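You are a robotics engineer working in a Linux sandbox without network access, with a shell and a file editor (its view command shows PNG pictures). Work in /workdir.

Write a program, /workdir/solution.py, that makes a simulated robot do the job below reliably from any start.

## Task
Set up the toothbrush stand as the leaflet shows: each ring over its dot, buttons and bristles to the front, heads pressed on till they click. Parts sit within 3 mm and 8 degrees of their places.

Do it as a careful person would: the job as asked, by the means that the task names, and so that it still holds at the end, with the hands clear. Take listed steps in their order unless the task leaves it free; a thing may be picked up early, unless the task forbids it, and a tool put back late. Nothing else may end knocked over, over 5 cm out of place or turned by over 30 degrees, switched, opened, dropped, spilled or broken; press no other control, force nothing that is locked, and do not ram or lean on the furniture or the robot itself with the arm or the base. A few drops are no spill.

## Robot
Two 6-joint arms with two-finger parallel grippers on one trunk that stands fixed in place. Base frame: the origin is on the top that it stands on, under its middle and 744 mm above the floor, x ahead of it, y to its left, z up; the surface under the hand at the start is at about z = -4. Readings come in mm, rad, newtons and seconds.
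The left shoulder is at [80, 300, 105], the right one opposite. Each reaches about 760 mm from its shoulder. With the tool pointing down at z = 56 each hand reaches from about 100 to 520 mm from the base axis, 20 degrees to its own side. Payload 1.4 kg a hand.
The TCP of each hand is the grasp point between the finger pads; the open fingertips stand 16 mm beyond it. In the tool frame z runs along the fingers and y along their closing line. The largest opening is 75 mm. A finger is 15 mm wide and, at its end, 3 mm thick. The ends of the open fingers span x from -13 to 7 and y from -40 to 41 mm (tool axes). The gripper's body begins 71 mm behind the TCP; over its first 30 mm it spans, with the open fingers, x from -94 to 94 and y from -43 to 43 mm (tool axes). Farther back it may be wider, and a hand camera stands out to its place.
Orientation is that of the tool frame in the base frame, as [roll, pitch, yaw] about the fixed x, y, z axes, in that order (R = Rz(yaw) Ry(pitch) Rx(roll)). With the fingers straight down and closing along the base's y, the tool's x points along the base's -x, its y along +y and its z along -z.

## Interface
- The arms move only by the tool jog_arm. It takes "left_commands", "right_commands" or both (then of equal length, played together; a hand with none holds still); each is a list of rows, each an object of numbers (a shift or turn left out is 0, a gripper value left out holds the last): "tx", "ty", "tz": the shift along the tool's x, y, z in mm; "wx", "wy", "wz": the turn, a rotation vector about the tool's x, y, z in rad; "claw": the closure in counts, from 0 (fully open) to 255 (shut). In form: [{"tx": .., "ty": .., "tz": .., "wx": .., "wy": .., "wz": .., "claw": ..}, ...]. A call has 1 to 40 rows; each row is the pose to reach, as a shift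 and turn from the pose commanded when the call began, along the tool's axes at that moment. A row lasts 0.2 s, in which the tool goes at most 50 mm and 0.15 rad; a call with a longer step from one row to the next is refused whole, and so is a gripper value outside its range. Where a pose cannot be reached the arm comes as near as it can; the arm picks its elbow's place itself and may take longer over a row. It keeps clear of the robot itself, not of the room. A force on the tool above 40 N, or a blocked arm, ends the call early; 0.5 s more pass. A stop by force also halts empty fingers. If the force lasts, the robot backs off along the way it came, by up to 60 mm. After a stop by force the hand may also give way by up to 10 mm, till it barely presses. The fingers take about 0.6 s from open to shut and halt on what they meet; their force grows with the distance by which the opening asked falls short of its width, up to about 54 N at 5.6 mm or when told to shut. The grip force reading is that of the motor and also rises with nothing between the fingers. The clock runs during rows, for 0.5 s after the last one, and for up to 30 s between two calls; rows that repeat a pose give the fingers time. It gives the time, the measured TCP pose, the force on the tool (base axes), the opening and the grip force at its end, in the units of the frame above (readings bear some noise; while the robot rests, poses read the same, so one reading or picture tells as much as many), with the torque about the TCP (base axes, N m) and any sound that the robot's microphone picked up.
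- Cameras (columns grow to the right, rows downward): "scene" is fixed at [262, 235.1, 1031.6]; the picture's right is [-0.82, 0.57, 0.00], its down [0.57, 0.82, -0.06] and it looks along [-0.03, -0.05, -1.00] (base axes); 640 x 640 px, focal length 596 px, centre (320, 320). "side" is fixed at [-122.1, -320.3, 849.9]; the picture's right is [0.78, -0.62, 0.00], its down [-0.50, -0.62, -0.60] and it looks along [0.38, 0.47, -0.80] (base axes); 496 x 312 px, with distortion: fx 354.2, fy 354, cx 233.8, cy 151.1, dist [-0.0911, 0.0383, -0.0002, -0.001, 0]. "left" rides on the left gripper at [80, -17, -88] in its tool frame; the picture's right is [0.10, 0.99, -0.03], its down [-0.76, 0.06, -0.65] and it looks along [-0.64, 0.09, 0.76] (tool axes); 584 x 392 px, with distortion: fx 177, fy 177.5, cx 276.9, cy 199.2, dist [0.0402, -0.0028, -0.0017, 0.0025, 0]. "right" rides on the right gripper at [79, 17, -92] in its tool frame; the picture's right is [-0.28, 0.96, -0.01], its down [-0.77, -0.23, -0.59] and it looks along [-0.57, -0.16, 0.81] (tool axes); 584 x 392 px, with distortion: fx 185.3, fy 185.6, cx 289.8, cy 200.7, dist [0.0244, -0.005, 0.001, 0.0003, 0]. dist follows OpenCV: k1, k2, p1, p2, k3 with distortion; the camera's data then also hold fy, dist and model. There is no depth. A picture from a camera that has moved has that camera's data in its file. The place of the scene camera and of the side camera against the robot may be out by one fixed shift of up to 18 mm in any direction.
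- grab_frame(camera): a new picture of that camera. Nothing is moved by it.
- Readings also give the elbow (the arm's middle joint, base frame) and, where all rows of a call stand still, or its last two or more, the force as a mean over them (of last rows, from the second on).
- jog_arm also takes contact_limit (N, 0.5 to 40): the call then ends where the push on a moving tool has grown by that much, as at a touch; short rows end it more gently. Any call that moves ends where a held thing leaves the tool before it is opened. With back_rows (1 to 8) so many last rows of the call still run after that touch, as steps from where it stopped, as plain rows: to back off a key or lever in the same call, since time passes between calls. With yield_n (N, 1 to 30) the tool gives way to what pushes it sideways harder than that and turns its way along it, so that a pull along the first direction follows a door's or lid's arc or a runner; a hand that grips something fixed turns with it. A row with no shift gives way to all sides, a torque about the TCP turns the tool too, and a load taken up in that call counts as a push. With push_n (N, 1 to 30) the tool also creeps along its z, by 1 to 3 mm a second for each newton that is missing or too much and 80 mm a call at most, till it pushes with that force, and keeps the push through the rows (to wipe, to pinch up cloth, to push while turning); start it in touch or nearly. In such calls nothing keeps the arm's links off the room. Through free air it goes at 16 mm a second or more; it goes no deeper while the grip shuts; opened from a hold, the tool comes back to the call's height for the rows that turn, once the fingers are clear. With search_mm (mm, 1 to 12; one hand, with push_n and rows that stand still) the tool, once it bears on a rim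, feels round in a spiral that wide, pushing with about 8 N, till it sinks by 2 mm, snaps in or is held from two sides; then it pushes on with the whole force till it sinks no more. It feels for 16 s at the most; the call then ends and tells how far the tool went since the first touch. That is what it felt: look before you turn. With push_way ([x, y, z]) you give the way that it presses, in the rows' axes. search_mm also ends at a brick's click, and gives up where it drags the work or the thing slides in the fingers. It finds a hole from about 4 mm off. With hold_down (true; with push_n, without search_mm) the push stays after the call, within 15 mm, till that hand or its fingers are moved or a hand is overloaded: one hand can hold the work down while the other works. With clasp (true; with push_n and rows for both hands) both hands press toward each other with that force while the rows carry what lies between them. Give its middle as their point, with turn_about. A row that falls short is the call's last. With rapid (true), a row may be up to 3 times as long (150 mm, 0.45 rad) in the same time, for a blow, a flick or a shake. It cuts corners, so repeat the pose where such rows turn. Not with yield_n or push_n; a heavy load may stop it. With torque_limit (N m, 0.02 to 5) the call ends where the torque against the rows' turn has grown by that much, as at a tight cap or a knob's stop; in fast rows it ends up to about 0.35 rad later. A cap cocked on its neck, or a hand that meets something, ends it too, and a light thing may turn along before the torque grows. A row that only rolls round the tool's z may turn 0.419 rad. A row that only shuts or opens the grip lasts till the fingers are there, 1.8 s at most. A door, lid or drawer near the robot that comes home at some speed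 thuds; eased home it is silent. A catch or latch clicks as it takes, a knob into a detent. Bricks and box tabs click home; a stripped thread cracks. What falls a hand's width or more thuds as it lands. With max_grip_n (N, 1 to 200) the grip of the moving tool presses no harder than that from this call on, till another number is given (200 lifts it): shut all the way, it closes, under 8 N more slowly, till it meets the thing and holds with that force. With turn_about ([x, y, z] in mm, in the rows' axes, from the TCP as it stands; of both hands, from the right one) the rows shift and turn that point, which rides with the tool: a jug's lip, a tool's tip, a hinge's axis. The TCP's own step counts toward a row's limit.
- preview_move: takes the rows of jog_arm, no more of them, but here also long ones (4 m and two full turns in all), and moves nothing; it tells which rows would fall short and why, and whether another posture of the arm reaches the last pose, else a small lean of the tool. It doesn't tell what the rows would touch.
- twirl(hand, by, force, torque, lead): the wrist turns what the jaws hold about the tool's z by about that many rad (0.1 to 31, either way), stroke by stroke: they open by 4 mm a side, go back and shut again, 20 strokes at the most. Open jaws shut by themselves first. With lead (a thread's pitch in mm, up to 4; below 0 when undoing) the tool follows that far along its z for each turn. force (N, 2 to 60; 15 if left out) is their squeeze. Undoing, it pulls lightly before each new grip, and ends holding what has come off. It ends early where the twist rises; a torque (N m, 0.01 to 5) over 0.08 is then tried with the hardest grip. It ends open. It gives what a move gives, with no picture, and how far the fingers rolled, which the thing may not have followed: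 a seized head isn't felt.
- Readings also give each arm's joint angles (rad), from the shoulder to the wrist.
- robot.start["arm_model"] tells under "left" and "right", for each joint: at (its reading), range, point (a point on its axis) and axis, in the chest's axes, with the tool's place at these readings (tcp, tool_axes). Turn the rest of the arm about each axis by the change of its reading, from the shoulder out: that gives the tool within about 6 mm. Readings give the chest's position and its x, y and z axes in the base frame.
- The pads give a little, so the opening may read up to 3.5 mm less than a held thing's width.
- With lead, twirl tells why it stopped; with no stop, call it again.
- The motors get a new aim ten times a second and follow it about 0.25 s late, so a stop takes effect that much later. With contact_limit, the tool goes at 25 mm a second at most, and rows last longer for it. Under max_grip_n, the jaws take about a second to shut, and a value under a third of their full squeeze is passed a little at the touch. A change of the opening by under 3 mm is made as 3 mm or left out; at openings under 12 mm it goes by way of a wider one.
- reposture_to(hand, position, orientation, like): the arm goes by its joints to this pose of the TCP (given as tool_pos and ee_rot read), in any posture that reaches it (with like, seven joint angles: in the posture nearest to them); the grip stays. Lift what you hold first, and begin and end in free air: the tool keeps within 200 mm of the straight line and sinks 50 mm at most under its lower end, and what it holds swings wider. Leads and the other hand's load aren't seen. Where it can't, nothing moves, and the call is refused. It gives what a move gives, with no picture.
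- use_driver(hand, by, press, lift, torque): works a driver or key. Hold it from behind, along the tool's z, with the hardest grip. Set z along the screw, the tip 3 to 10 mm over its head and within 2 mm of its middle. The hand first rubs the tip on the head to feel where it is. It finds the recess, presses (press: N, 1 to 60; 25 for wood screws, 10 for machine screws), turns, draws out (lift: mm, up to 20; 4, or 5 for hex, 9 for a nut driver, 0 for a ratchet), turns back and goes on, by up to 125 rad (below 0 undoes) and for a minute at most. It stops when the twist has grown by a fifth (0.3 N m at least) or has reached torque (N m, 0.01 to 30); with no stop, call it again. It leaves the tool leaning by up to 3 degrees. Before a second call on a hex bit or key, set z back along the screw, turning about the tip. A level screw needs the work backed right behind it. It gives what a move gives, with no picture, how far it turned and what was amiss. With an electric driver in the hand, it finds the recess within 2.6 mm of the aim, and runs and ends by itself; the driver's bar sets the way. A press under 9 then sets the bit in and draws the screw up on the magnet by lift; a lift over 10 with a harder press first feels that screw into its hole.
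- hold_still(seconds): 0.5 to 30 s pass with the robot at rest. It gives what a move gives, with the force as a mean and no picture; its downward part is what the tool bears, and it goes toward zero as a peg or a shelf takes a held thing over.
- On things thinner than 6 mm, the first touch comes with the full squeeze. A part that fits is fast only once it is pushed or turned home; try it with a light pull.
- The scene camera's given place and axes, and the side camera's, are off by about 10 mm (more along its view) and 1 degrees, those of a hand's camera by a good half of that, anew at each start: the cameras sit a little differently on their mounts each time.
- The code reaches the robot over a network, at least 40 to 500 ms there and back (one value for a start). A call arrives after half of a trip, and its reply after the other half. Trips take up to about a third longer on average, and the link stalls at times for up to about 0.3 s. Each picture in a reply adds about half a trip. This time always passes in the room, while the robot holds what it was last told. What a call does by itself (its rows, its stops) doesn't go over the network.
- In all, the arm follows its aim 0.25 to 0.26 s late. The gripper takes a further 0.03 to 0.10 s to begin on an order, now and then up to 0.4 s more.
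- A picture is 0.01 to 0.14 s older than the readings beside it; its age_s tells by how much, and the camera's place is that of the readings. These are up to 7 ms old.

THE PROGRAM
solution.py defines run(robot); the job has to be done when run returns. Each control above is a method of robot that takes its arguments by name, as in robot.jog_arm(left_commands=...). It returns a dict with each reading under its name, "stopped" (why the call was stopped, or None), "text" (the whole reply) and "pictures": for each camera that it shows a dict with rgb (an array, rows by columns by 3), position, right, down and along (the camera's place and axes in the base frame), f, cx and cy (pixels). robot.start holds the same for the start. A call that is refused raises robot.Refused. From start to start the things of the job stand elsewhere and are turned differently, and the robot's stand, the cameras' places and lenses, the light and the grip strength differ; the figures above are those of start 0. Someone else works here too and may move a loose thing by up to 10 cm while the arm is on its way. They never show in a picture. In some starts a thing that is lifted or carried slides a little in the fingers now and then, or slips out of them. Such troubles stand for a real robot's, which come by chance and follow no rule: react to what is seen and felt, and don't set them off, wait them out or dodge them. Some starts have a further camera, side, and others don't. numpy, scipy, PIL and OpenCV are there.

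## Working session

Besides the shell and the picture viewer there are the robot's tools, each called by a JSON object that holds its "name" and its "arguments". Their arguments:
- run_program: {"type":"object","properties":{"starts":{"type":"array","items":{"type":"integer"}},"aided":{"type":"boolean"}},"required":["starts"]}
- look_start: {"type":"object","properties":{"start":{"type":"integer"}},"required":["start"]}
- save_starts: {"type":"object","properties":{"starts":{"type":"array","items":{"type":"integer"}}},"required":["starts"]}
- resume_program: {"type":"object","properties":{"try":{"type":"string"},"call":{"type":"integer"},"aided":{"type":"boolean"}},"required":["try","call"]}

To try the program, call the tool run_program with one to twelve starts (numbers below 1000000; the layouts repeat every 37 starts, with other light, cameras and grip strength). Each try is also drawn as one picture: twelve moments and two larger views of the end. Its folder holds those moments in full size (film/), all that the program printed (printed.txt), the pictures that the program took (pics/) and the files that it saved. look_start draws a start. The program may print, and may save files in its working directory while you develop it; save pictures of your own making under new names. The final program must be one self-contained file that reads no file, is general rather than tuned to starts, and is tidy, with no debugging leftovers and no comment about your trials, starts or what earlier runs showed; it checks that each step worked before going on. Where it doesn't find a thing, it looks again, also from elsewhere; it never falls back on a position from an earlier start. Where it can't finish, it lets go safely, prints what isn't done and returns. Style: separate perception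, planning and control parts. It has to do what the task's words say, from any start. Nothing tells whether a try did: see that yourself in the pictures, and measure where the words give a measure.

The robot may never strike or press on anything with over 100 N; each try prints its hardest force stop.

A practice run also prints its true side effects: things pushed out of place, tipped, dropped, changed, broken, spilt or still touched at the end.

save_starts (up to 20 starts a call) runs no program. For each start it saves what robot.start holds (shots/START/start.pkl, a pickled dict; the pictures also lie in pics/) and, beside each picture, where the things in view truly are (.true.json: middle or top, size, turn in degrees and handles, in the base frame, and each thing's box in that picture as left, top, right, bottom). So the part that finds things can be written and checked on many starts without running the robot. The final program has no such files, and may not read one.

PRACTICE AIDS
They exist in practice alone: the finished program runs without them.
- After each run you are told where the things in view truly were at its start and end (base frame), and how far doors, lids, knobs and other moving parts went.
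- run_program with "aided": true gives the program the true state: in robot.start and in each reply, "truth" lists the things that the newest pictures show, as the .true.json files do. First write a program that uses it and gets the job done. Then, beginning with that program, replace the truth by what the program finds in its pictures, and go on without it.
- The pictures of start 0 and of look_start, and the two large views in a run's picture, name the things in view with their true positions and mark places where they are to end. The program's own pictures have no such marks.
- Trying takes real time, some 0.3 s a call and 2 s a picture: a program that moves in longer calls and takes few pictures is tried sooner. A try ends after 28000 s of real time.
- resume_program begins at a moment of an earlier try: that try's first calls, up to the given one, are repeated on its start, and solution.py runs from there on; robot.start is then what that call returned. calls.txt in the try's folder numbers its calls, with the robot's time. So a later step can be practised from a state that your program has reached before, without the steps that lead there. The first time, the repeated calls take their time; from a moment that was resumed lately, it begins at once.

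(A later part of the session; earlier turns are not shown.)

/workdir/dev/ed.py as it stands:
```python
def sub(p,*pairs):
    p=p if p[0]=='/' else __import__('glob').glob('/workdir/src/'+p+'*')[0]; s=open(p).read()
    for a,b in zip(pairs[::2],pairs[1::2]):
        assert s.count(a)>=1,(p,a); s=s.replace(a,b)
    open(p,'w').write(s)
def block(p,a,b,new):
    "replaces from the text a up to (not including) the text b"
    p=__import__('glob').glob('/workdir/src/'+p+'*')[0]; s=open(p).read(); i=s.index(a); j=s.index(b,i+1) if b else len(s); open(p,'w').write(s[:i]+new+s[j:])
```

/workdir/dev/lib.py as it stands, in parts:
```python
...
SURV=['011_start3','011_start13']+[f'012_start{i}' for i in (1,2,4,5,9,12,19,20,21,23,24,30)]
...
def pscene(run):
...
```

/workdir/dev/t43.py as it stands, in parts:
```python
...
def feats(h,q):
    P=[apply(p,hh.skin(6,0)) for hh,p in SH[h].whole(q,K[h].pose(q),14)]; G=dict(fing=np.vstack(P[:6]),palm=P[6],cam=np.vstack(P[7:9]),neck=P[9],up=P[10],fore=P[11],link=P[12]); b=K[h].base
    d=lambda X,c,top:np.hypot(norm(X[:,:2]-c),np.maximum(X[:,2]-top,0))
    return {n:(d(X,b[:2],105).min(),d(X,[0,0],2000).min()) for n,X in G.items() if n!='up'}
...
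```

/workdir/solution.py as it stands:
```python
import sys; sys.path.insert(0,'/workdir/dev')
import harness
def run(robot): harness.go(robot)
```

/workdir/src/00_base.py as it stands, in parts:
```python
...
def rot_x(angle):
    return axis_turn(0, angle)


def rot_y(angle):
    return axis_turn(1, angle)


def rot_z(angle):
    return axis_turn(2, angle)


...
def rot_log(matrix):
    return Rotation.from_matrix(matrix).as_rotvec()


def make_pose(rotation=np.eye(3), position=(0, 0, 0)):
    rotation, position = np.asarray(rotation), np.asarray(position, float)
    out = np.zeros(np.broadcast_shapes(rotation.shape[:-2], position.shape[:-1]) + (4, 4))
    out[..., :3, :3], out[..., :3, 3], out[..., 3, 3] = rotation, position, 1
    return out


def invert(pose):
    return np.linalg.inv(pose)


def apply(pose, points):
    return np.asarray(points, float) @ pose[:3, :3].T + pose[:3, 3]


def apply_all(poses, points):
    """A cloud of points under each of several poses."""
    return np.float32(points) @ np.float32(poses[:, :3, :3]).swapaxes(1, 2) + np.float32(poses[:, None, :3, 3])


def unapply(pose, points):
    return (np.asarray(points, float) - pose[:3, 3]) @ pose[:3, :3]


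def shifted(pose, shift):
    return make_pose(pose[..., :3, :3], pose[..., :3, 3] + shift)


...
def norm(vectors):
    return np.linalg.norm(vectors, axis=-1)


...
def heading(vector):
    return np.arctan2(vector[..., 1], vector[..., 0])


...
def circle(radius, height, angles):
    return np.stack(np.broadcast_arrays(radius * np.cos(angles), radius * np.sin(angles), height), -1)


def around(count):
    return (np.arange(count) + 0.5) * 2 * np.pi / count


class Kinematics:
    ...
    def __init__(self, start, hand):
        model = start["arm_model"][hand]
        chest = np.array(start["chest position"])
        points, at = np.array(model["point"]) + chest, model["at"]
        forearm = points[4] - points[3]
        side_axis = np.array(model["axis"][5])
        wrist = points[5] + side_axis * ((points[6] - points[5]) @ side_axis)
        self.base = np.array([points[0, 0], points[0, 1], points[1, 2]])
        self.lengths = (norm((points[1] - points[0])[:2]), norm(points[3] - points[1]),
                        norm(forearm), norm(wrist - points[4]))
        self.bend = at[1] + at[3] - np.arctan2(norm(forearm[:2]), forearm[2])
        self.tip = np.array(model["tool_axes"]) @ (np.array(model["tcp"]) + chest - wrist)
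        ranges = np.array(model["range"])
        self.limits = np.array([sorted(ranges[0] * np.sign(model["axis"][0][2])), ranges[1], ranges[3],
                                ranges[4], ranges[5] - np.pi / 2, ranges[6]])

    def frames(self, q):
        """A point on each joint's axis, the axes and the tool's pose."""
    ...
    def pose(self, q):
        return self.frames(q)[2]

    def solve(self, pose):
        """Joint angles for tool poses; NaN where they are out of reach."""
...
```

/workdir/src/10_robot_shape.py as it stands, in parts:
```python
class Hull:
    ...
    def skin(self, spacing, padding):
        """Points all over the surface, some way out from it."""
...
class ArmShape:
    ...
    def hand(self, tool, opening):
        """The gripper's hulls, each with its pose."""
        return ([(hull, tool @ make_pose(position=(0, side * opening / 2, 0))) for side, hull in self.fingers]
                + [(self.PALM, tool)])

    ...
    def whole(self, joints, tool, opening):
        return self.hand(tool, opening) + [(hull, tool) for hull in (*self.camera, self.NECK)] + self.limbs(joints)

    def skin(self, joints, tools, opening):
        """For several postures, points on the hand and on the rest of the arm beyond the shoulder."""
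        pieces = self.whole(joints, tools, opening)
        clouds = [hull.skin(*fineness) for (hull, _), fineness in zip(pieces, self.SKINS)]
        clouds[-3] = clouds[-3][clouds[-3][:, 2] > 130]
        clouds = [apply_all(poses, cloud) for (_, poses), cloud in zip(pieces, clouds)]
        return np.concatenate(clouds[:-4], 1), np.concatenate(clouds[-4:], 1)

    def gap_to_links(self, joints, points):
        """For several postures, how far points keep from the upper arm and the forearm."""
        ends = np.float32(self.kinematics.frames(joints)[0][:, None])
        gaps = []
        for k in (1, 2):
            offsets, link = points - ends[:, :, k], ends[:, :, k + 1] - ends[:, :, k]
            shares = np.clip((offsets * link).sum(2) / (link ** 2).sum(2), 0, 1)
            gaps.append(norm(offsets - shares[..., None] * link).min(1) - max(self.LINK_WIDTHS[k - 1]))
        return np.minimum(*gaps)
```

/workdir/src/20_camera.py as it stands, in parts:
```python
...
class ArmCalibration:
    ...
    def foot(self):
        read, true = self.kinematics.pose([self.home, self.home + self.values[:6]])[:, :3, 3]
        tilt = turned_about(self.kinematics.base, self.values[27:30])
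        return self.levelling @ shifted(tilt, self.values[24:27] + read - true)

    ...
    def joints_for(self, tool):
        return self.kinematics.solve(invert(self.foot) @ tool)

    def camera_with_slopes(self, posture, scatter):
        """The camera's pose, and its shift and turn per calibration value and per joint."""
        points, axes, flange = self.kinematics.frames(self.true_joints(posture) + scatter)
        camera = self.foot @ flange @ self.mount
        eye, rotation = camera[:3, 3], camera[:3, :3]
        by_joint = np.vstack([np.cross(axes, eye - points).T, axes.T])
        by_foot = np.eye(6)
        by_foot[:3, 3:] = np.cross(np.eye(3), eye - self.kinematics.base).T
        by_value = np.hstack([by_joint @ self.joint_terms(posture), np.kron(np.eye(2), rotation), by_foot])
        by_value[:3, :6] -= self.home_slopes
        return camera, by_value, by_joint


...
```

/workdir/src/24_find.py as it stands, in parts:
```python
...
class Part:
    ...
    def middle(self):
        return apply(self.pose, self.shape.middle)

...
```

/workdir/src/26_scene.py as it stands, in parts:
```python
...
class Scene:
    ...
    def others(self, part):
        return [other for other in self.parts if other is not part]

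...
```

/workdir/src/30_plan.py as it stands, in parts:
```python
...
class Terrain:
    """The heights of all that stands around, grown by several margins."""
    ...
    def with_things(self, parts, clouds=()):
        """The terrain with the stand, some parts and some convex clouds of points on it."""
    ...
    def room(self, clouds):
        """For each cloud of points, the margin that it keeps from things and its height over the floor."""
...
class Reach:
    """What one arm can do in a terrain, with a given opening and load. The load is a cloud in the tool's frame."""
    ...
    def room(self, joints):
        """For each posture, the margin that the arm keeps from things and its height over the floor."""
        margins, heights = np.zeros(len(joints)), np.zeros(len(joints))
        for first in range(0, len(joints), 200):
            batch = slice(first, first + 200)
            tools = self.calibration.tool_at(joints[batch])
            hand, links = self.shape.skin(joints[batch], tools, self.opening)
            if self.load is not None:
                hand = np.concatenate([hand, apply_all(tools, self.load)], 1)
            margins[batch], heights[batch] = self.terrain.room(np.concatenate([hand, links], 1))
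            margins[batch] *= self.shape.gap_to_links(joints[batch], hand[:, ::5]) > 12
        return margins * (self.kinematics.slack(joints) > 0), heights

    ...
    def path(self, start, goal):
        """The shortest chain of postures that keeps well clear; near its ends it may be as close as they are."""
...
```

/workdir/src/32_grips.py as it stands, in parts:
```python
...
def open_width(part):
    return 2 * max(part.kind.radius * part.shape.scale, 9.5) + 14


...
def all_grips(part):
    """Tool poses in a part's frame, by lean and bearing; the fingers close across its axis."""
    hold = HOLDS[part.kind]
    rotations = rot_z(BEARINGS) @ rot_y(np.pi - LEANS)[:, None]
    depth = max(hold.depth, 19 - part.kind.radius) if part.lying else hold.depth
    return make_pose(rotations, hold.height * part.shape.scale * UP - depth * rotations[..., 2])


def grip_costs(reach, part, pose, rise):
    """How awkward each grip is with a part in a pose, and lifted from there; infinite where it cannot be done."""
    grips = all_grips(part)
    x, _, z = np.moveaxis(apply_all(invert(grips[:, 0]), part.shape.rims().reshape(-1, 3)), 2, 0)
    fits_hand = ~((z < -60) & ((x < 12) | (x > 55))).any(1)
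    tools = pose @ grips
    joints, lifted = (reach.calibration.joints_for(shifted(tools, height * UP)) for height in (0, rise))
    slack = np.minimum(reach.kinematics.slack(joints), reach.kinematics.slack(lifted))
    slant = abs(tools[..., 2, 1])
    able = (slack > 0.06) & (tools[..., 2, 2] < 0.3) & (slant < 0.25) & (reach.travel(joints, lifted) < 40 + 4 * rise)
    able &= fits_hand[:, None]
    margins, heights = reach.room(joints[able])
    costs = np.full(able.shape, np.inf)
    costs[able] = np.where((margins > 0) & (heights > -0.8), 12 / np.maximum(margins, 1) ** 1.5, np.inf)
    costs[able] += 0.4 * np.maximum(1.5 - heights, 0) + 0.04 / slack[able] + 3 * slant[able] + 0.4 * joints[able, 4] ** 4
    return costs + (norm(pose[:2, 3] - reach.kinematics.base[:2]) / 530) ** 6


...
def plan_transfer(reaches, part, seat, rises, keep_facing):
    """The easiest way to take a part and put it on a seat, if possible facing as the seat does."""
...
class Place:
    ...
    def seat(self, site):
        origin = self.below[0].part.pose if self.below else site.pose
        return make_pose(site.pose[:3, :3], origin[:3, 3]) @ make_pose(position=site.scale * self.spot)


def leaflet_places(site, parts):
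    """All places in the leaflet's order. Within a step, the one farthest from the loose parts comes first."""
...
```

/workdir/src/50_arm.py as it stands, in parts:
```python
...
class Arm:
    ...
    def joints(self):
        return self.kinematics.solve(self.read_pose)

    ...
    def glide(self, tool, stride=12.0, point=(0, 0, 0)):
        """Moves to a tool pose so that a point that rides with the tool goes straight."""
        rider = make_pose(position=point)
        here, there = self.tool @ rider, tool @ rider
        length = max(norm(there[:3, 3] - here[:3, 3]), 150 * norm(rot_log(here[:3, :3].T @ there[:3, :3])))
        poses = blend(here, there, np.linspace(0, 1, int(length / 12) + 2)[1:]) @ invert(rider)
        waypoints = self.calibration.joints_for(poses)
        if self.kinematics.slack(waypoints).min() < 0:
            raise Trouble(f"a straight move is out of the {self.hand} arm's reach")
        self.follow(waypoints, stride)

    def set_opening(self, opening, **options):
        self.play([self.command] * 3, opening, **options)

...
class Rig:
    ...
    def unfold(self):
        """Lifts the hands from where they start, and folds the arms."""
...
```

```bash
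cd /workdir/dev && cat > t44.py <<'EOF'
from t43 import *
# free-space carving: all OK postures' hand points, in the foot's frame
pts=[]
for h,Q,t in out:
    m=re.search(r'\(row (\d+): ',t); k=int(m[1])-1 if m else len(Q)
    for q in Q[max(k-3,0):k]:
        P=[apply(p,hh.skin(6,0)) for hh,p in SH[h].whole(q,K[h].pose(q),14)]; X=np.vstack(P[:7]); X=(X-K[h].base*[1,1,0]); pts.append(X[norm(X[:,:2])<220])
X=np.vstack(pts)
print('lowest free z by x (rows) and |y| (cols)'); ys=np.arange(0,181,15); print('    ',' '.join('%4d'%y for y in ys))
for x in range(-30,130,15): print('%4d'%x,' '.join('%4.0f'%np.min(X[(abs(X[:,0]-x)<7.5)&(abs(abs(X[:,1])-y)<7.5),2],initial=999) for y in ys))
for h,q0,q1,sh,arc in B:
    f=feats(h,q0); T=K[h].pose(q0); g=SH[h].gap_to_links(q0[None],SH[h].skin(q0[None],T[None],14)[0])[0]; ms=min(v[1] for v in f.values())
    if g>12 and ms>36:
        P=[apply(p,hh.skin(6,0)) for hh,p in SH[h].whole(q0,T,14)]; Y=np.vstack(P[:10]+P[12:]); lab=np.concatenate([[i]*len(p) for i,p in enumerate(P[:10]+P[12:])]); Z=Y-K[h].base*[1,1,0]
        H=ConvexHull(np.vstack([circle(1,0,around(4))*[57,150,0]+[0,0,5],circle(1,0,around(4))*[57,150,0]-[0,0,50],circle(36,75,around(16))])); d=(Z@H.equations[:,:3].T+H.equations[:,3]).max(1); i=d.argmin(); j=norm(Y[:,:2]).argmin()
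        print(h[0],q0.round(1),'sh %2.0f'%sh,'links %3.0f mast %3.0f z%4.0f tent %3.0f'%(g,ms,Y[j,2],d[i]),Z[i].round(),lab[i],'minz %.0f'%Y[:,2].min())
EOF
python3 t44.py
```

```text
lowest free z by x (rows) and |y| (cols)
        0   15   30   45   60   75   90  105  120  135  150  165  180
 -30  999  999  999  137  116   82   63   32    3    3    4    5   -3
 -15  999  999  160  132  106   77    2    1    1    2    3   -6  -12
   0  999  999  163  131   77   69    5    1    1    1   -3   -5   -8
  15  999  999  149  124   74   66   53    5   -2   -2   -2   -2   -2
  30  163   24  142    6    1   47    2   -2   -3   -2   -0    4    4
  45    2   -1   -1    2    0    0   -3   -3   -3   -2   -2   -0    8
  60    6   -2   -2   -3   -3   -1   -1   -7  -12  -14   -3   -2    5
  75   10   -1   -2   -2   -3   -1   -5   -9  -15  -15  -10   -2   -2
  90   13   -1   -2   -1   -2   -3   -8  -12  -16  -15   -6   -2   -2
 105    8   -0  -10  -11  -12   -9  -11  -15  -17  -16   -2   -2   -2
 120    8   -2  -23  -25  -25  -21  -13  -19  -18  -13    1   -0   -0
l [-2.3 -0.6  2.7  0.4 -0.4  1.2] sh  6 links  63 mast  49 z  53 tent  94 [ -52. -164.   79.] 6 minz 43
l [-0.6 -0.7  2.8  0.5  0.  -0.4] sh 10 links  16 mast 202 z  63 tent  13 [ 28. -84.  44.] 7 minz 13
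l [-0.5  0.2  2.2  1.5  0.5  1. ] sh  6 links  24 mast 197 z 111 tent  24 [ 55. -82.  44.] 3 minz 44
l [ 0.9 -0.7  2.8  0.3  0.1  0.8] sh  9 links  57 mast 131 z 232 tent  22 [-19. 111.  32.] 7 minz -3
l [-0.9 -0.5  2.8  0.6  0.5 -1. ] sh  5 links  43 mast 125 z  11 tent  34 [  40. -113.   46.] 6 minz -2
l [ 1.  -0.9  2.9  0.4  0.4  0.9] sh  8 links  52 mast 103 z 225 tent  17 [-12. 115.  20.] 7 minz 13
l [-1.4 -0.   2.8 -0.9 -0.5 -0.6] sh 11 links  71 mast  43 z   5 tent 101 [  27. -110.  142.] 10 minz -15
l [ 1.  -1.   3.   0.4  0.5  1.7] sh  5 links  51 mast  88 z 198 tent  39 [ 56. 112.  45.] 6 minz -2
l [-1.4 -0.1  2.3  1.3 -0.1 -0.5] sh  4 links  35 mast  69 z 305 tent  37 [  20. -116.   47.] 3 minz 43
l [ 1.  -0.1  2.3  1.5  0.3  1.4] sh  6 links  17 mast 254 z  52 tent   9 [44. 53. 51.] 0 minz 43
l [-1.4 -0.1  2.3  0.3  0.4  0.1] sh  5 links  69 mast  42 z 126 tent  88 [  25. -169.   67.] 7 minz 43
l [ 0.9 -0.   2.4  1.2 -0.6 -1.1] sh  7 links  37 mast 261 z  82 tent  13 [ 23. 117.  12.] 0 minz 12
l [-1.4 -0.3  2.4  1.2  0.   0.7] sh  8 links  27 mast  88 z 323 tent  29 [  33. -106.   45.] 0 minz 43
l [-1.2  0.1  2.2  0.8  0.8  1. ] sh  3 links  73 mast  46 z 135 tent  74 [  90. -143.   48.] 7 minz 13
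l [-1.5  0.7  1.4  1.3  0.3  0. ] sh 13 links  69 mast  47 z   9 tent 185 [  10. -255.  117.] 7 minz -2
l [ 1.4 -1.   2.9  0.   0.1  0. ] sh  4 links  48 mast  61 z 198 tent  14 [ 29. 110.  20.] 7 minz 20
l [-1.4  0.5  1.4  1.4  0.5  0.6] sh  5 links  68 mast  40 z  95 tent 204 [  63. -239.  161.] 7 minz 82
l [-1.3  0.3  1.9  0.9  0.9  1. ] sh  7 links  71 mast  55 z  54 tent 121 [  89. -218.   58.] 7 minz 39
l [-0.6 -0.2  2.3  1.3  0.4  1. ] sh  9 links  18 mast 176 z 130 tent  23 [ 45. -86.  50.] 0 minz 42
l [ 1.6 -1.1  2.9  0.6  0.3 -1. ] sh  7 links  28 mast  63 z 224 tent  28 [46. 96. 48.] 6 minz 13
l [-1.  -0.5  2.4  1.2  0.1 -0.6] sh  9 links  20 mast 160 z 126 tent  31 [  22. -112.   44.] 3 minz 44
l [-1.5  0.3  1.9  0.7  0.1 -0.1] sh  5 links  71 mast  39 z 112 tent 140 [ -18. -209.   99.] 7 minz -2
l [ 0.1 -0.7  2.9  0.9  1.1  1.4] sh 10 links  15 mast 219 z  32 tent  -2 [ 38.  14. -23.] 7 minz -34
l [ 0.1 -0.9  3.   0.5  1.1  1.1] sh  6 links  33 mast 242 z 135 tent  35 [69.  1. 94.] 9 minz -39
l [ 1.2 -0.2  2.5  1.1 -0.2 -1.1] sh 10 links  21 mast 225 z  88 tent  -7 [33. 95.  6.] 3 minz -3
l [-1.2 -0.4  2.6  0.6 -0.4 -0.5] sh  7 links  36 mast 127 z 160 tent  25 [-28. -92.  54.] 7 minz -2
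l [ 0.9  0.2  2.4  1.2 -0.1 -0.8] sh  4 links  23 mast 316 z 119 tent   3 [42. 84. 19.] 4 minz -3
l [ 0.7 -0.9  2.9  0.2  0.2  0.7] sh 10 links  53 mast 154 z 205 tent   1 [ 18. 102.  10.] 7 minz 10
l [-1.3 -0.3  2.4  1.2 -0.1 -0.8] sh  4 links  37 mast 110 z 328 tent  36 [  21. -117.   45.] 3 minz 43
l [ 0.5 -0.3  2.4  1.3 -0.2  0.8] sh  5 links  19 mast 221 z 125 tent  25 [46. 94. 45.] 0 minz 44
l [-1.2 -0.6  2.5  1.2  0.3  1. ] sh  6 links  13 mast 127 z 128 tent  30 [  34. -109.   44.] 0 minz 43
l [ 0.9 -0.2  2.5  1.2 -0.5 -1.8] sh 10 links  24 mast 218 z  74 tent  -5 [ 27. 101.   1.] 3 minz -3
l [-1.4 -0.4  2.5  0.9  0.4  1.8] sh  5 links  70 mast  79 z 126 tent  79 [  41. -149.   73.] 6 minz 12
l [-0.9 -1.2  3.   0.7 -0.7 -1.4] sh  7 links  27 mast 144 z  47 tent  31 [ 61. -61.  61.] 6 minz 14
l [-1.2 -0.5  2.8  0.1  0.7  1.7] sh  3 links  76 mast  58 z 109 tent  87 [  56. -179.   54.] 6 minz 13
l [-1.6 -1.   3.   0.4 -0.4  1. ] sh  9 links  27 mast 115 z  82 tent  18 [ 38. -82.  50.] 6 minz -2
l [ 1.2 -0.6  2.5  1.3  0.1  1.7] sh 10 links  14 mast 142 z 135 tent  32 [ 17. 107.  49.] 0 minz 43
l [-1.4  0.6  1.8  1.3  0.2 -0.1] sh  5 links  48 mast  47 z  46 tent  82 [  -4. -188.    5.] 3 minz -8
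r [ 0.1 -1.1  3.   0.6 -0.4  0.9] sh  9 links  20 mast 169 z 110 tent  31 [67. 46. 62.] 6 minz 13
r [ 1.9 -0.5  2.7  0.5  0.4  1.5] sh 10 links  76 mast  54 z  18 tent  78 [-57. 161.  58.] 6 minz 12
r [ 1.3 -0.2  2.5  1.1 -0.  -1.4] sh  5 links  36 mast 115 z 273 tent  14 [ 52. 103.  17.] 3 minz -2
r [ 0.9  0.   2.5  1.  -0.3  0.7] sh 10 links  38 mast 140 z 159 tent  11 [ -2. 117.   8.] 0 minz 1
r [ 1.2 -0.5  2.9 -0.2 -0.5  1.2] sh  7 links  63 mast  55 z  57 tent 102 [ 14. 180.  76.] 6 minz 44
r [-1.2 -0.9  3.   0.3 -0.5  0. ] sh  5 links  24 mast  70 z 198 tent  -9 [ 29. -26.  31.] 7 minz -1
r [ 1.3  0.6  1.4  1.3 -0.7 -2. ] sh  9 links  74 mast  79 z 130 tent 233 [ 55. 339. 100.] 6 minz 15
r [ 1.1 -0.5  2.7  0.8 -0.   0.8] sh  5 links  20 mast 152 z  82 tent  19 [ 37. 125.  11.] 0 minz -2
r [ 0.7 -0.2  2.5  1.1 -0.1  0.7] sh  5 links  23 mast 159 z 156 tent   2 [40. 95. 16.] 0 minz 14
r [ 0.4 -1.2  3.   0.4 -0.9 -1.3] sh  6 links  39 mast 170 z 123 tent  46 [ 66.   2. 121.] 9 minz 10
r [ 1.2  0.2  3.  -1.2 -0.7  0.2] sh  9 links  61 mast  50 z  15 tent  48 [ 20.  78. 100.] 10 minz -54
r [-1.9 -0.1  2.6  0.2 -1.  -0.2] sh 10 links  52 mast 234 z  48 tent  14 [   2. -105.   25.] 7 minz 14
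r [ 1.4 -0.3  2.8 -0.2 -0.2  0. ] sh  8 links  71 mast  40 z 125 tent  42 [  4. 148.  21.] 7 minz 7
r [ 1.8 -0.4  2.6  0.6 -0.2 -1.4] sh  6 links  74 mast  61 z  91 tent  76 [-16. 162.  56.] 6 minz -3
r [ 1.1 -0.5  2.7  0.5  0.9  0.4] sh 10 links  28 mast 158 z 170 tent   8 [41. 70. 42.] 7 minz 34
r [ 0.9 -0.4  2.5  1.1 -0.   0.9] sh  8 links  18 mast 149 z 142 tent   7 [ 40. 106.  14.] 0 minz 14
r [ 1.2 -0.2  2.6  1.1  0.4 -1.4] sh  9 links  36 mast 128 z 250 tent  17 [32. 96. 39.] 5 minz 14
```

```bash
cd /workdir/dev && python3 - <<'EOF'
from ed import *
block('10','    def gap_to_links',None,'''    def gap_to_body(self, joints, points):
        """For several postures, how far points keep from the arm's links, its foot and the mast's foot."""
        ends = np.float32(self.kinematics.frames(joints)[0][:, None])
        gaps = [norm(np.maximum(abs(points - np.float32(centre)) - np.float32(size), 0)).min(1)
                for centre, size in ((self.kinematics.base * [1, 1, 0], (42, 109, 38)), (0, (48, 48, 110)))]
        for k in (1, 2):
            offsets, link = points - ends[:, :, k], ends[:, :, k + 1] - ends[:, :, k]
            shares = np.clip((offsets * link).sum(2) / (link ** 2).sum(2), 0, 1)
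            gaps.append(norm(offsets - shares[..., None] * link).min(1) - max(self.LINK_WIDTHS[k - 1]))
        return np.min(gaps, 0)
''')
sub('20','''    def camera_with_slopes(''','''    def motor_joints(self, joints):
        return joints - self.values[:6]

    def slack(self, joints):
        return self.kinematics.slack(self.motor_joints(joints)) - 0.015

    def camera_with_slopes(''')
sub('30','''            margins[batch] *= self.shape.gap_to_links(joints[batch], hand[:, ::5]) > 12
        return margins * (self.kinematics.slack(joints) > 0), heights''','''            motor = self.calibration.motor_joints(joints[batch])
            as_read = apply_all(self.kinematics.pose(motor), unapply(tools[0], hand[0, ::5]))
            margins[batch][self.shape.gap_to_body(motor, as_read) < 14] = -50
        return np.where(self.calibration.slack(joints) > 0, margins, -50), heights''','self.kinematics.slack(','self.calibration.slack(')
sub('32','reach.kinematics.slack(','reach.calibration.slack(')
sub('50','self.kinematics.slack(','self.calibration.slack(')
EOF
cat > t45.py <<'EOF'
from t43 import *
g=lambda h,q:SH[h].gap_to_body(q[None],SH[h].skin(q[None],K[h].pose(q)[None],14)[0][:,::5])[0]
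print(np.sort([g(h,q0) for h,q0,*_ in B]).round())
for h,q0,*_ in B:
    if g(h,q0)>14: print(h,q0.round(1),K[h].pose(q0)[:3,3].round(),g(h,q0).round(),{k:(round(v[0]),round(v[1])) for k,v in feats(h,q0).items()})
EOF
python3 t45.py
```

```text
[-30. -25. -25. -25. -25. -24. -24. -22. -21. -21. -20. -20. -19. -18. -17. -17. -17. -16. -16. -16. -15. -15. -14. -14. -14. -14. -14. -14. -14. -13. -13. -12. -12.
 -12. -12. -11. -11. -11. -10. -10. -10. -10. -10.  -9.  -8.  -8.  -8.  -8.  -8.  -7.  -7.  -7.  -6.  -6.  -6.  -6.  -6.  -6.  -6.  -6.  -6.  -6.  -4.  -4.  -4.  -4.
  -4.  -4.  -3.  -3.  -3.  -3.  -3.  -3.  -2.  -2.  -2.  -2.  -2.  -2.  -2.  -2.  -2.  -2.  -1.  -1.  -1.  -1.  -1.  -1.  -1.  -0.  -0.   0.   0.   0.   0.   0.   0.
   0.   0.   0.   0.   0.   0.   0.   0.   0.   0.   0.   0.   0.   0.   0.   0.   0.   0.   0.   0.   0.   0.   0.   0.   0.   0.   0.   0.   0.   0.   0.   0.   0.
   0.   0.   0.   0.   0.   0.   0.   0.   0.   0.   0.   0.   0.   0.   0.   0.   0.   0.   0.   0.   0.   0.   0.   0.   0.   0.   0.   0.   0.   0.   1.   1.   1.
   1.   1.   1.   1.   1.   1.   1.   1.   1.   1.   1.   2.   2.   2.   2.   2.   2.   2.   3.   3.   3.   3.   3.   3.   3.   3.   4.   4.   4.   4.   4.   4.   4.
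   4.   5.   5.   5.   5.   5.   5.   6.   6.   6.   6.   6.   7.   7.   7.   7.   7.   7.   8.   8.   8.   8.   8.   9.   9.   9.   9.   9.  10.  10.  10.  10.  11.
  11.  11.  12.  12.  12.  12.  12.  14.  15.  16.  17.  21.  22.  24.  26.  29.  34.  34.  41.  41.  43.  46.  47.  56.  58.  60.  64.  72.  74.  74.  75.  76.  77.
  82.]
left [-2.  -0.9  2.6  0.2 -0.   1.3] [ -8.  18. 230.] 74.0 {'fing': (244, 7), 'palm': (216, 63), 'cam': (217, 122), 'neck': (177, 94), 'fore': (156, 202), 'link': (177, 129)}
left [-1.6  0.   1.4  1.3 -0.3 -1.1] [ 73. -34. 230.] 75.0 {'fing': (326, 48), 'palm': (317, 34), 'cam': (326, 8), 'neck': (343, 18), 'fore': (220, 30), 'link': (364, 30)}
left [-0.5  0.2  2.2  1.5  0.5  1. ] [124. 214.  60.] 17.0 {'fing': (96, 197), 'palm': (117, 200), 'cam': (98, 295), 'neck': (152, 236), 'fore': (218, 255), 'link': (187, 267)}
left [ 1.  -1.   3.   0.4  0.5  1.7] [211. 448.  15.] 15.0 {'fing': (134, 389), 'palm': (106, 367), 'cam': (118, 419), 'neck': (58, 341), 'fore': (64, 88), 'link': (60, 294)}
left [-1.9 -0.5  2.3  0.6 -0.2  0.9] [ 36.   9. 170.] 41.0 {'fing': (239, 1), 'palm': (219, 7), 'cam': (182, 88), 'neck': (227, 36), 'fore': (201, 130), 'link': (239, 65)}
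left [-1.4 -0.1  2.3  1.3 -0.1 -0.5] [ 77. 172.  60.] 16.0 {'fing': (118, 118), 'palm': (125, 102), 'cam': (105, 136), 'neck': (159, 89), 'fore': (212, 69), 'link': (189, 69)}
left [-2.  -0.6  2.6 -0.1 -0.9  0.4] [ 72.   8. 170.] 46.0 {'fing': (244, 4), 'palm': (223, 20), 'cam': (135, 102), 'neck': (191, 54), 'fore': (152, 145), 'link': (164, 78)}
left [-1.4  0.2  1.7  0.5  0.7 -0.7] [ -17. -133.  170.] 60.0 {'fing': (390, 90), 'palm': (370, 80), 'cam': (313, 2), 'neck': (362, 90), 'fore': (232, 62), 'link': (361, 62)}
left [ 0.1 -0.9  3.   0.5  1.1  1.1] [214. 191.  30.] 34.0 {'fing': (116, 246), 'palm': (88, 242), 'cam': (82, 325), 'neck': (63, 272), 'fore': (69, 252), 'link': (61, 274)}
left [-1.6 -0.   1.5  1.2  0.4  0.4] [ -4.  -8. 230.] 76.0 {'fing': (323, 0), 'palm': (320, 0), 'cam': (228, 39), 'neck': (344, 1), 'fore': (221, 16), 'link': (356, 9)}
left [-1.3 -0.3  2.4  1.2 -0.1 -0.8] [ 81. 172.  60.] 14.0 {'fing': (106, 146), 'palm': (102, 131), 'cam': (124, 160), 'neck': (134, 126), 'fore': (197, 110), 'link': (166, 111)}
left [-1.9 -0.   1.4  1.5 -0.3 -0.2] [ 12.  31. 230.] 56.0 {'fing': (294, 2), 'palm': (306, 2), 'cam': (228, 49), 'neck': (335, 1), 'fore': (220, 12), 'link': (350, 1)}
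left [-1.4 -0.4  2.5  0.9  0.4  1.8] [68. 96. 30.] 29.0 {'fing': (150, 86), 'palm': (135, 79), 'cam': (176, 149), 'neck': (146, 100), 'fore': (169, 116), 'link': (146, 110)}
left [-0.9 -1.2  3.   0.7 -0.7 -1.4] [217. 210.  30.] 24.0 {'fing': (112, 251), 'palm': (85, 231), 'cam': (93, 144), 'neck': (59, 210), 'fore': (76, 238), 'link': (59, 209)}
left [-1.7 -0.1  1.8  0.6  0.3 -0.3] [-58. -84. 230.] 74.0 {'fing': (375, 39), 'palm': (359, 15), 'cam': (266, 0), 'neck': (351, 0), 'fore': (227, 25), 'link': (352, 1)}
right [ 0.1 -1.1  3.   0.6 -0.4  0.9] [ 204. -190.   30.] 21.0 {'fing': (110, 262), 'palm': (82, 258), 'cam': (83, 169), 'neck': (46, 280), 'fore': (69, 267), 'link': (58, 269)}
right [ 1.6 -0.6  2.8 -0.4 -0.3 -1.3] [ 42.  48. 170.] 34.0 {'fing': (277, 2), 'palm': (246, 18), 'cam': (237, 91), 'neck': (168, 49), 'fore': (125, 147), 'link': (122, 80)}
right [ 1.7  0.4  2.   0.2  0.6 -0.8] [143. 122.  30.] 22.0 {'fing': (372, 117), 'palm': (351, 89), 'cam': (286, 87), 'neck': (325, 21), 'fore': (237, 2), 'link': (309, 2)}
right [ 1.4 -0.7  2.3  0.7 -0.7 -1.8] [ 19. -21. 230.] 82.0 {'fing': (235, 11), 'palm': (216, 63), 'cam': (254, 128), 'neck': (220, 94), 'fore': (193, 175), 'link': (221, 116)}
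right [ 1.8  0.   1.5  1.1  0.1 -1.2] [ 52.  64. 230.] 72.0 {'fing': (345, 12), 'palm': (335, 4), 'cam': (339, 22), 'neck': (353, 2), 'fore': (222, 3), 'link': (364, 3)}
right [ 1.3  0.6  1.4  1.3 -0.7 -2. ] [99. 84. 30.] 26.0 {'fing': (350, 79), 'palm': (340, 82), 'cam': (389, 182), 'neck': (356, 118), 'fore': (232, 111), 'link': (363, 143)}
right [ 1.8 -0.2  2.   0.9  0.3 -0.9] [ 90.  -3. 170.] 58.0 {'fing': (260, 0), 'palm': (249, 2), 'cam': (224, 65), 'neck': (270, 9), 'fore': (226, 58), 'link': (283, 15)}
right [ 0.4 -1.2  3.   0.4 -0.9 -1.3] [ 186. -131.   60.] 41.0 {'fing': (136, 170), 'palm': (106, 177), 'cam': (106, 276), 'neck': (61, 214), 'fore': (59, 261), 'link': (55, 261)}
right [ 1.9 -0.   1.4  1.5  0.4  0.3] [ 12. -30. 230.] 64.0 {'fing': (295, 1), 'palm': (307, 3), 'cam': (234, 52), 'neck': (335, 0), 'fore': (220, 13), 'link': (350, 12)}
right [ 1.8 -0.1  2.   0.6  0.8 -1.5] [121.  69. 230.] 47.0 {'fing': (335, 39), 'palm': (316, 10), 'cam': (329, 22), 'neck': (315, 1), 'fore': (229, 20), 'link': (316, 1)}
right [ 1.8 -0.   1.6  0.7 -0.4 -0.4] [-60.  91. 230.] 77.0 {'fing': (379, 53), 'palm': (363, 29), 'cam': (284, 1), 'neck': (366, 2), 'fore': (225, 7), 'link': (374, 4)}
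right [ 1.4  0.1  1.9  0.6 -0.1  1. ] [ 88.  90. 100.] 43.0 {'fing': (332, 99), 'palm': (313, 91), 'cam': (314, 2), 'neck': (317, 92), 'fore': (233, 87), 'link': (327, 87)}
```

```bash
cd /workdir/dev && python3 - <<'EOF'
from ed import *
sub('10','(0, (48, 48, 110))','(0, (52, 52, 115))')
sub('30','as_read) < 14','as_read) < 17')
sub('00','''ranges[1], ranges[3],
                                ranges[4],''','''ranges[1],
                                np.minimum(ranges[3], 2.92), ranges[4],''')
EOF
cat > t46.py <<'EOF'
from harness import *
lib.debug=lambda *a:None
def why(R,p,pose,rise):
    c=grip_costs(R,p,pose,rise); tools=pose@all_grips(p); q=R.calibration.joints_for(tools); ok=(R.calibration.slack(q)>.06)&(R.calibration.slack(R.calibration.joints_for(shifted(tools,rise*UP)))>.06)&(tools[...,2,2]<.3)&(abs(tools[...,2,1])<.25)
    m,h=R.room(q[ok]); L=np.degrees(LEANS).round().astype(int); f=lambda k:(lambda x:f'{x.min()}..{x.max()}({len(x)})' if len(x) else '-')(np.broadcast_to(L[:,None],ok.shape)[ok][k])
    return f'ik {f(m>-99)} body {f(m>-9)} floor {f((m>-9)&(h>-.8))} free {f((m>0)&(h>-.8))}'
if __name__=='__main__':
  for r in SURV[int(sys.argv[1])::2]:
    t0=time.time(); V,cal,sh,S,T=pscene(r); G=Terrain(S); o=''; free=list(S.parts); x2=''
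    for pl in leaflet_places(S.site,S.parts):
        best=[]
        for p in [p for p in free if p.kind is pl.kind and p.colour==pl.colour]:
            TT=G.with_things(S.others(p)); RR={h:Reach(cal[h],sh[h],TT,open_width(p)) for h in HANDS}; x=plan_transfer(RR,p,pl.seat(S.site),(LIFT,HOLDS[p.kind].plunge+HOVER),p.kind.keyed); best.append((x.cost,x,p,RR))
        c,x,p,RR=min(best,key=lambda a:a[0]); sp=heading((invert(pl.seat(S.site))@x.goal)[:3,0]); o+=' |%s %s%.1f'%(p.kind.name[:2],x.hand[0].upper(),c)+(' s%.1f'%sp if p.kind.keyed and abs(sp)>.01 else '')
        if c>50:
            for h in HANDS: x2+=f'\n    {p} {p.middle.round()} {"LY" if p.lying else ""} {h[0]} pick: {why(RR[h],p,p.pose,LIFT)}  seat {pl.seat(S.site)[:2,3].round()}: {why(RR[h],p,pl.seat(S.site),HOLDS[p.kind].plunge+HOVER)}'
        free.remove(p); p.pose=pl.seat(S.site); pl.part=p
    print(r[-2:],S.site.pose[:3,3].round(),o,'%.0fs'%(time.time()-t0),x2,flush=True)
EOF
(python3 t46.py 0 > /tmp/a.txt & python3 t46.py 1 > /tmp/b.txt; wait); cat /tmp/a.txt /tmp/b.txt
```

```text
t3 [320. 105.   8.]  |ha L0.7 |ha L0.8 |ha L1.0 |ri L2.7 |ri L2.5 |ri L2.7 |he L2.1 |he R1.9 |he R1.4 |co L1.1 |co R1.8 |co R1.5 |cu R1.3 |cu Linf 7s 
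    mint cup [201. 331.  23.] LY l pick: ik -132..-54(42) body -132..-132(1) floor - free -  seat [343. 228.]: ik -84..84(547) body -84..84(546) floor -72..78(534) free -72..78(158)
    mint cup [201. 331.  23.] LY r pick: ik - body - floor - free -  seat [343. 228.]: ik -72..102(162) body -72..102(162) floor -72..72(72) free -72..-48(2)
t1 [252. 191.   5.]  |ha L0.5 |ha L1.0 |ha L1.0 |ri L2.2 |ri Linf |ri L2.3 |he L1.4 |he L1.7 |he L1.8 |co L1.2 |co L1.6 |co L2.0 |cu L0.9 |cu L0.9 7s 
    teal ring [148. 362.   9.]  l pick: ik -102..42(754) body -60..-24(5) floor -30..-24(2) free -  seat [262. 193.]: ik -84..84(251) body -78..84(223) floor -78..84(223) free -78..84(197)
    teal ring [148. 362.   9.]  r pick: ik 54..102(117) body 54..102(117) floor - free -  seat [262. 193.]: ik -78..102(181) body -78..102(181) floor -78..102(181) free -60..102(102)
t4 [265.  54.   9.]  |ha L0.6 |ha L0.7 |ha L1.1 |ri L2.2 |ri L2.6 |ri L2.2 |he R1.6 |he R1.7 |he R1.5 |co L1.1 |co R1.3 |co R1.2 |cu L1.2 |cu R0.9 8s 
t9 [267.  94.   4.]  |ha L0.7 |ha L1.1 |ha L1.0 |ri L2.4 |ri L2.4 |ri L2.3 |he R1.9 |he R2.0 |he R1.4 |co L1.6 |co R1.5 |co R1.4 |cu L1.1 |cu L1.4 8s 
19 [285.  55.  -1.]  |ha L0.9 |ha L1.4 |ha L1.4 |ri L2.8 |ri L2.7 |ri L2.8 |he R1.7 |he R2.8 |he R1.3 |co R1.7 |co R1.9 |co Linf |cu L1.2 |cu R0.9 7s 
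    blue cover [ 160. -306.    2.] LY l pick: ik -180..174(30) body -180..174(30) floor 132..132(3) free 132..132(2)  seat [286.   0.]: ik -84..102(209) body -78..102(208) floor -78..102(208) free -78..102(131)
    blue cover [ 160. -306.    2.] LY r pick: ik -180..174(120) body -126..-126(1) floor - free -  seat [286.   0.]: ik -84..102(219) body -78..102(218) floor -78..102(218) free -78..102(218)
21 [293.  44.   2.]  |ha L0.8 |ha L1.1 |ha L1.0 |ri L2.9 |ri L2.9 |ri L2.6 |he R1.5 |he R1.3 |he R1.2 |co R1.6 |co R1.3 |co R1.3 |cu L1.1 |cu R1.1 7s 
24 [ 295. -192.    5.]  |ha R0.8 |ha R2.4 |ha L4.3 s0.9 |ri R2.2 |ri R2.6 |ri R2.7 |he R1.5 |he R1.8 |he R4.0 s0.9 |co R1.1 |co R1.1 |co Linf |cu R0.9 |cu R1.1 7s 
    blue cover [ 505. -390.   17.]  l pick: ik - body - floor - free -  seat [ 311. -247.]: ik 60..102(112) body 60..102(112) floor 60..102(112) free 60..102(27)
    blue cover [ 505. -390.   17.]  r pick: ik -84..90(453) body -84..90(453) floor -36..48(274) free -36..24(38)  seat [ 311. -247.]: ik -84..90(149) body -84..90(149) floor -84..90(149) free -84..90(105)
13 [ 226. -335.   -0.]  |ha R0.5 |ha R1.3 |ha R1.3 |ri R2.2 |ri R2.6 |ri R2.1 |he R1.2 |he R1.4 |he R1.3 |co R2.0 |co Linf |co Linf |cu R0.7 |cu R0.8 6s 
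    blue cover [  73. -698.    2.] LY l pick: ik - body - floor - free -  seat [ 235. -336.]: ik 72..102(71) body 72..102(71) floor 72..102(71) free 72..102(9)
    blue cover [  73. -698.    2.] LY r pick: ik 78..168(45) body 78..168(45) floor 78..132(27) free 78..132(27)  seat [ 235. -336.]: ik 30..84(62) body 30..72(52) floor 30..72(52) free 30..66(48)
    blue cover [  29. -457.    4.]  l pick: ik 78..102(25) body 78..102(25) floor - free -  seat [ 229. -389.]: ik 84..102(35) body 84..102(35) floor 84..102(35) free -
    blue cover [  29. -457.    4.]  r pick: ik -102..60(569) body -72..6(147) floor -36..6(97) free -36..6(87)  seat [ 229. -389.]: ik -84..90(89) body -78..84(71) floor -78..84(71) free -78..72(57)
t2 [304.  68.   1.]  |ha L0.8 |ha L1.5 |ha L1.9 |ri L2.5 |ri L2.8 |ri L2.3 |he R1.8 |he R1.5 |he R1.3 |co L1.2 |co R1.4 |co R1.3 |cu L1.3 |cu R1.1 7s 
t5 [316. 107.   6.]  |ha L0.6 |ha L2.2 |ha L3.6 s-0.7 |ri L2.6 |ri L2.6 |ri L2.4 |he L2.1 |he R1.7 |he R1.4 |co L1.4 |co R1.8 |co R1.6 |cu R1.1 |cu L1.2 7s 
12 [240. 169.   3.]  |ha L0.5 |ha L1.3 |ha L1.3 |ri L2.1 |ri L2.7 |ri Linf |he L1.4 |he L1.7 |he R1.6 |co L1.4 |co L1.6 |co Linf |cu L1.0 |cu L0.8 8s 
    pink ring [168. 362.   6.]  l pick: ik -102..54(663) body -60..12(115) floor -30..12(72) free -24..12(48)  seat [241. 223.]: ik -84..84(176) body -84..84(117) floor -84..84(117) free -84..84(117)
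    pink ring [168. 362.   6.]  r pick: ik 48..102(127) body 48..102(127) floor - free -  seat [241. 223.]: ik -84..102(164) body -84..102(164) floor -84..102(164) free 42..96(48)
    blue cover [ 73. -37.   6.]  l pick: ik -84..84(557) body -72..60(20) floor -30..-30(2) free -30..-30(2)  seat [257. 118.]: ik -78..90(173) body -78..90(172) floor -78..90(172) free -72..90(112)
    blue cover [ 73. -37.   6.]  r pick: ik -90..78(620) body - floor - free -  seat [257. 118.]: ik -84..102(207) body -84..102(206) floor -84..102(206) free -72..102(194)
20 [ 296. -277.    8.]  |ha R0.8 |ha R0.9 |ha R2.1 |ri R2.5 |ri R2.6 |ri R2.5 |he R1.1 |he R1.4 |he R2.1 |co R1.1 |co R1.1 |co R1.3 |cu R0.8 |cu R1.3 6s 
23 [ 269. -273.    0.]  |ha R0.8 |ha R1.2 |ha R1.7 |ri R2.2 |ri R2.4 |ri R2.2 |he R1.2 |he R1.8 |he R2.3 |co R1.1 |co R1.3 |co Linf |cu R0.9 |cu R1.5 7s 
    blue cover [ 106. -440.    4.]  l pick: ik 72..102(43) body 72..102(43) floor - free -  seat [ 279. -325.]: ik 72..102(73) body 72..102(73) floor 72..102(73) free 72..102(6)
    blue cover [ 106. -440.    4.]  r pick: ik -102..60(598) body - floor - free -  seat [ 279. -325.]: ik -84..90(147) body -78..90(136) floor -78..90(136) free -78..90(98)
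30 [295. -22.   9.]  |ha L1.5 |ha L1.5 |ha L2.4 |ri L3.0 |ri L2.9 |ri L2.4 |he R1.4 |he R1.3 |he R1.1 |co R1.3 |co R1.3 |co L5.9 |cu L1.3 |cu R1.0 7s 
```

```bash
cd /workdir && cat > dev/probe2.py <<'EOF'
import sys; sys.path.insert(0,'/workdir/dev')
from harness import *
def run(robot):
    rig=Rig(robot); rig.unfold(); rg=np.random.default_rng(int(abs(robot.start['left_tool_pos'][0])*10)); out=[]
    for h,op in (('left',36),('left',66),('right',36)):
        A=rig.arms[h]; A.set_opening(op); K=A.kinematics; n=0
        while n<(330 if op<50 else 150):
            s=1 if h=='left' else -1
            az=s*rg.uniform(-.6,1.8); R=rot_z(az)@rot_y(np.pi-rg.uniform(-1,.5))@rot_x(rg.normal(0,.45))@rot_z(rg.uniform(-2.1,2.1)); z=rg.uniform(12,70)
            P=K.base*[1,1,0]+circle(np.linspace(300,40,131),z,az)
            T=make_pose(R,P); Q=K.solve(T); ok=np.logical_and.accumulate(K.slack(Q)>0.02)
            if ok.sum()<40: continue
            T,Q=T[ok],Q[ok]; g=A.shape.gap_to_body(Q,A.shape.skin(Q,T,op)[0][:,::5])
            if g.min()>15 or g[0]<25 or A.shape.skin(Q[:1],T[:1],op)[0][0,:,2].min()<-8: continue
            i=(g<25).argmax(); keep=np.r_[0,np.arange(i,min(i+39,len(T)))]; T,Q=T[keep],Q[keep]
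            st=invert(K.pose(A.command))@T
            rows=[dict(zip(("tx","ty","tz","wx","wy","wz"),r)) for r in np.hstack([st[:,:3,3],rot_log(st[:,:3,:3])]).tolist()]
            try: r=robot.preview_move(**{h+'_commands':rows})
            except robot.Refused as e: print('ref',e); continue
            n+=1; out.append((h,op,Q,r['text']))
    pickle.dump((dict(robot.start),out),open('probe.pkl','wb'))
EOF
cp dev/probe2.py solution.py
```

```text
(no output)
```

{"name": "run_program", "arguments": {"starts": [1,23], "aided": true}}

```text
start 1: the program ran to its end; ended at 201 s after 821 calls; force stops 0; side effects: none; picture: runs/020_start1/film.png
truly, at the start (base frame, mm): toothbrush handle middle [136.0, 474.0, 78.0], turned 79.0 degrees; pink ring middle [232.0, 404.0, 8.0], turned 146.0 degrees; brush cover middle [126.0, -64.0, 8.0], turned -10.0 degrees; toothbrush handle middle [206.0, 492.0, 78.0], turned -111.0 degrees; teal ring middle [150.0, 363.0, 8.0], turned 141.0 degrees; brush cover middle [245.0, -196.0, 8.0], turned -86.0 degrees; toothbrush handle middle [276.0, 510.0, 78.0], turned 144.0 degrees; yellow ring middle [298.0, 402.0, 8.0], turned -159.0 degrees; brush cover middle [465.0, 46.0, 17.0], turned 176.0 degrees; mint rinsing cup middle [393.0, 217.0, 41.0], turned -118.0 degrees; mint rinsing cup middle [416.0, 148.0, 41.0], turned 122.0 degrees; brush head middle [277.0, -100.0, 39.0], turned -120.0 degrees; brush head middle [364.0, -77.0, 39.0], turned -99.0 degrees; brush head middle [429.0, -63.0, 39.0], turned -61.0 degrees; blue pyjama shorts middle [430.0, -331.0, 28.0], its own corners (two of the hem, then the upper outer ends) [[432.0, -379.0, -4.0], [545.0, -344.0, -4.0], [531.0, -235.0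, 0.0], [380.0, -247.0, -2.0]], the middle of its top edge [499.0, -291.0, -4.0], 19% lying open; toothbrush work board middle [412.0, 232.0, 6.0], turned -76.0 degrees
truly, at the end (base frame, mm): toothbrush handle middle [136.0, 474.0, 78.0], turned 79.0 degrees; pink ring middle [232.0, 404.0, 8.0], turned 146.0 degrees; brush cover middle [126.0, -64.0, 8.0], turned -10.0 degrees; toothbrush handle middle [206.0, 492.0, 78.0], turned -111.0 degrees; teal ring middle [150.0, 363.0, 8.0], turned 141.0 degrees; brush cover middle [245.0, -196.0, 8.0], turned -86.0 degrees; toothbrush handle middle [276.0, 510.0, 78.0], turned 144.0 degrees; yellow ring middle [298.0, 402.0, 8.0], turned -159.0 degrees; brush cover middle [465.0, 46.0, 17.0], turned 176.0 degrees; mint rinsing cup middle [393.0, 217.0, 41.0], turned -118.0 degrees; mint rinsing cup middle [416.0, 148.0, 41.0], turned 122.0 degrees; brush head middle [277.0, -100.0, 39.0], turned -120.0 degrees; brush head middle [364.0, -77.0, 39.0], turned -99.0 degrees; brush head middle [429.0, -63.0, 39.0], turned -61.0 degrees; toothbrush stand middle [253.0, 191.0, 23.0], turned -76.0 degrees; toothbrush work board middle [412.0, 232.0, 6.0], turned -76.0 degrees

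start 23: the program ran to its end; ended at 74 s after 821 calls; force stops 0; side effects: none; picture: runs/020_start23/film.png
truly, at the start (base frame, mm): toothbrush handle middle [222.0, 20.0, 72.0], turned 117.0 degrees; pink ring middle [240.0, -74.0, 4.0], turned -180.0 degrees; brush cover middle [106.0, -443.0, 4.0], turned -176.0 degrees; toothbrush handle middle [293.0, 22.0, 72.0], turned -176.0 degrees; teal ring middle [301.0, -76.0, 4.0], turned 21.0 degrees; brush cover middle [250.0, -544.0, 13.0], turned -12.0 degrees; toothbrush handle middle [363.0, 23.0, 72.0], turned -49.0 degrees; yellow ring middle [372.0, -50.0, 4.0], turned 146.0 degrees; brush cover middle [405.0, -355.0, 13.0], turned 137.0 degrees; mint rinsing cup middle [411.0, -273.0, 36.0], turned -46.0 degrees; mint rinsing cup middle [484.0, -476.0, 36.0], turned -166.0 degrees; brush head middle [233.0, -571.0, 34.0], turned -115.0 degrees; brush head middle [288.0, -594.0, 34.0], turned -86.0 degrees; brush head middle [380.0, -576.0, 34.0], turned -156.0 degrees; inlet block middle [396.0, 215.0, 39.0], turned -91.0 degrees; toothbrush work board middle [430.0, -271.0, 2.0], turned -89.0 degrees
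truly, at the end (base frame, mm): toothbrush handle middle [222.0, 20.0, 72.0], turned 117.0 degrees; pink ring middle [240.0, -74.0, 4.0], turned -180.0 degrees; toothbrush handle middle [293.0, 22.0, 72.0], turned -176.0 degrees; teal ring middle [301.0, -76.0, 4.0], turned 21.0 degrees; brush cover middle [250.0, -544.0, 13.0], turned -12.0 degrees; toothbrush handle middle [363.0, 23.0, 72.0], turned -49.0 degrees; yellow ring middle [372.0, -50.0, 4.0], turned 146.0 degrees; brush cover middle [405.0, -355.0, 13.0], turned 137.0 degrees; mint rinsing cup middle [411.0, -273.0, 36.0], turned -46.0 degrees; mint rinsing cup middle [484.0, -476.0, 36.0], turned -166.0 degrees; brush head middle [233.0, -571.0, 34.0], turned -115.0 degrees; brush head middle [288.0, -594.0, 34.0], turned -86.0 degrees; brush head middle [380.0, -576.0, 34.0], turned -156.0 degrees; pink coupling middle [295.0, 279.0, 8.0], turned -53.0 degrees; blue coupling middle [184.0, 240.0, 8.0], turned -32.0 degrees; inlet block middle [396.0, 215.0, 39.0], turned -91.0 degrees
```

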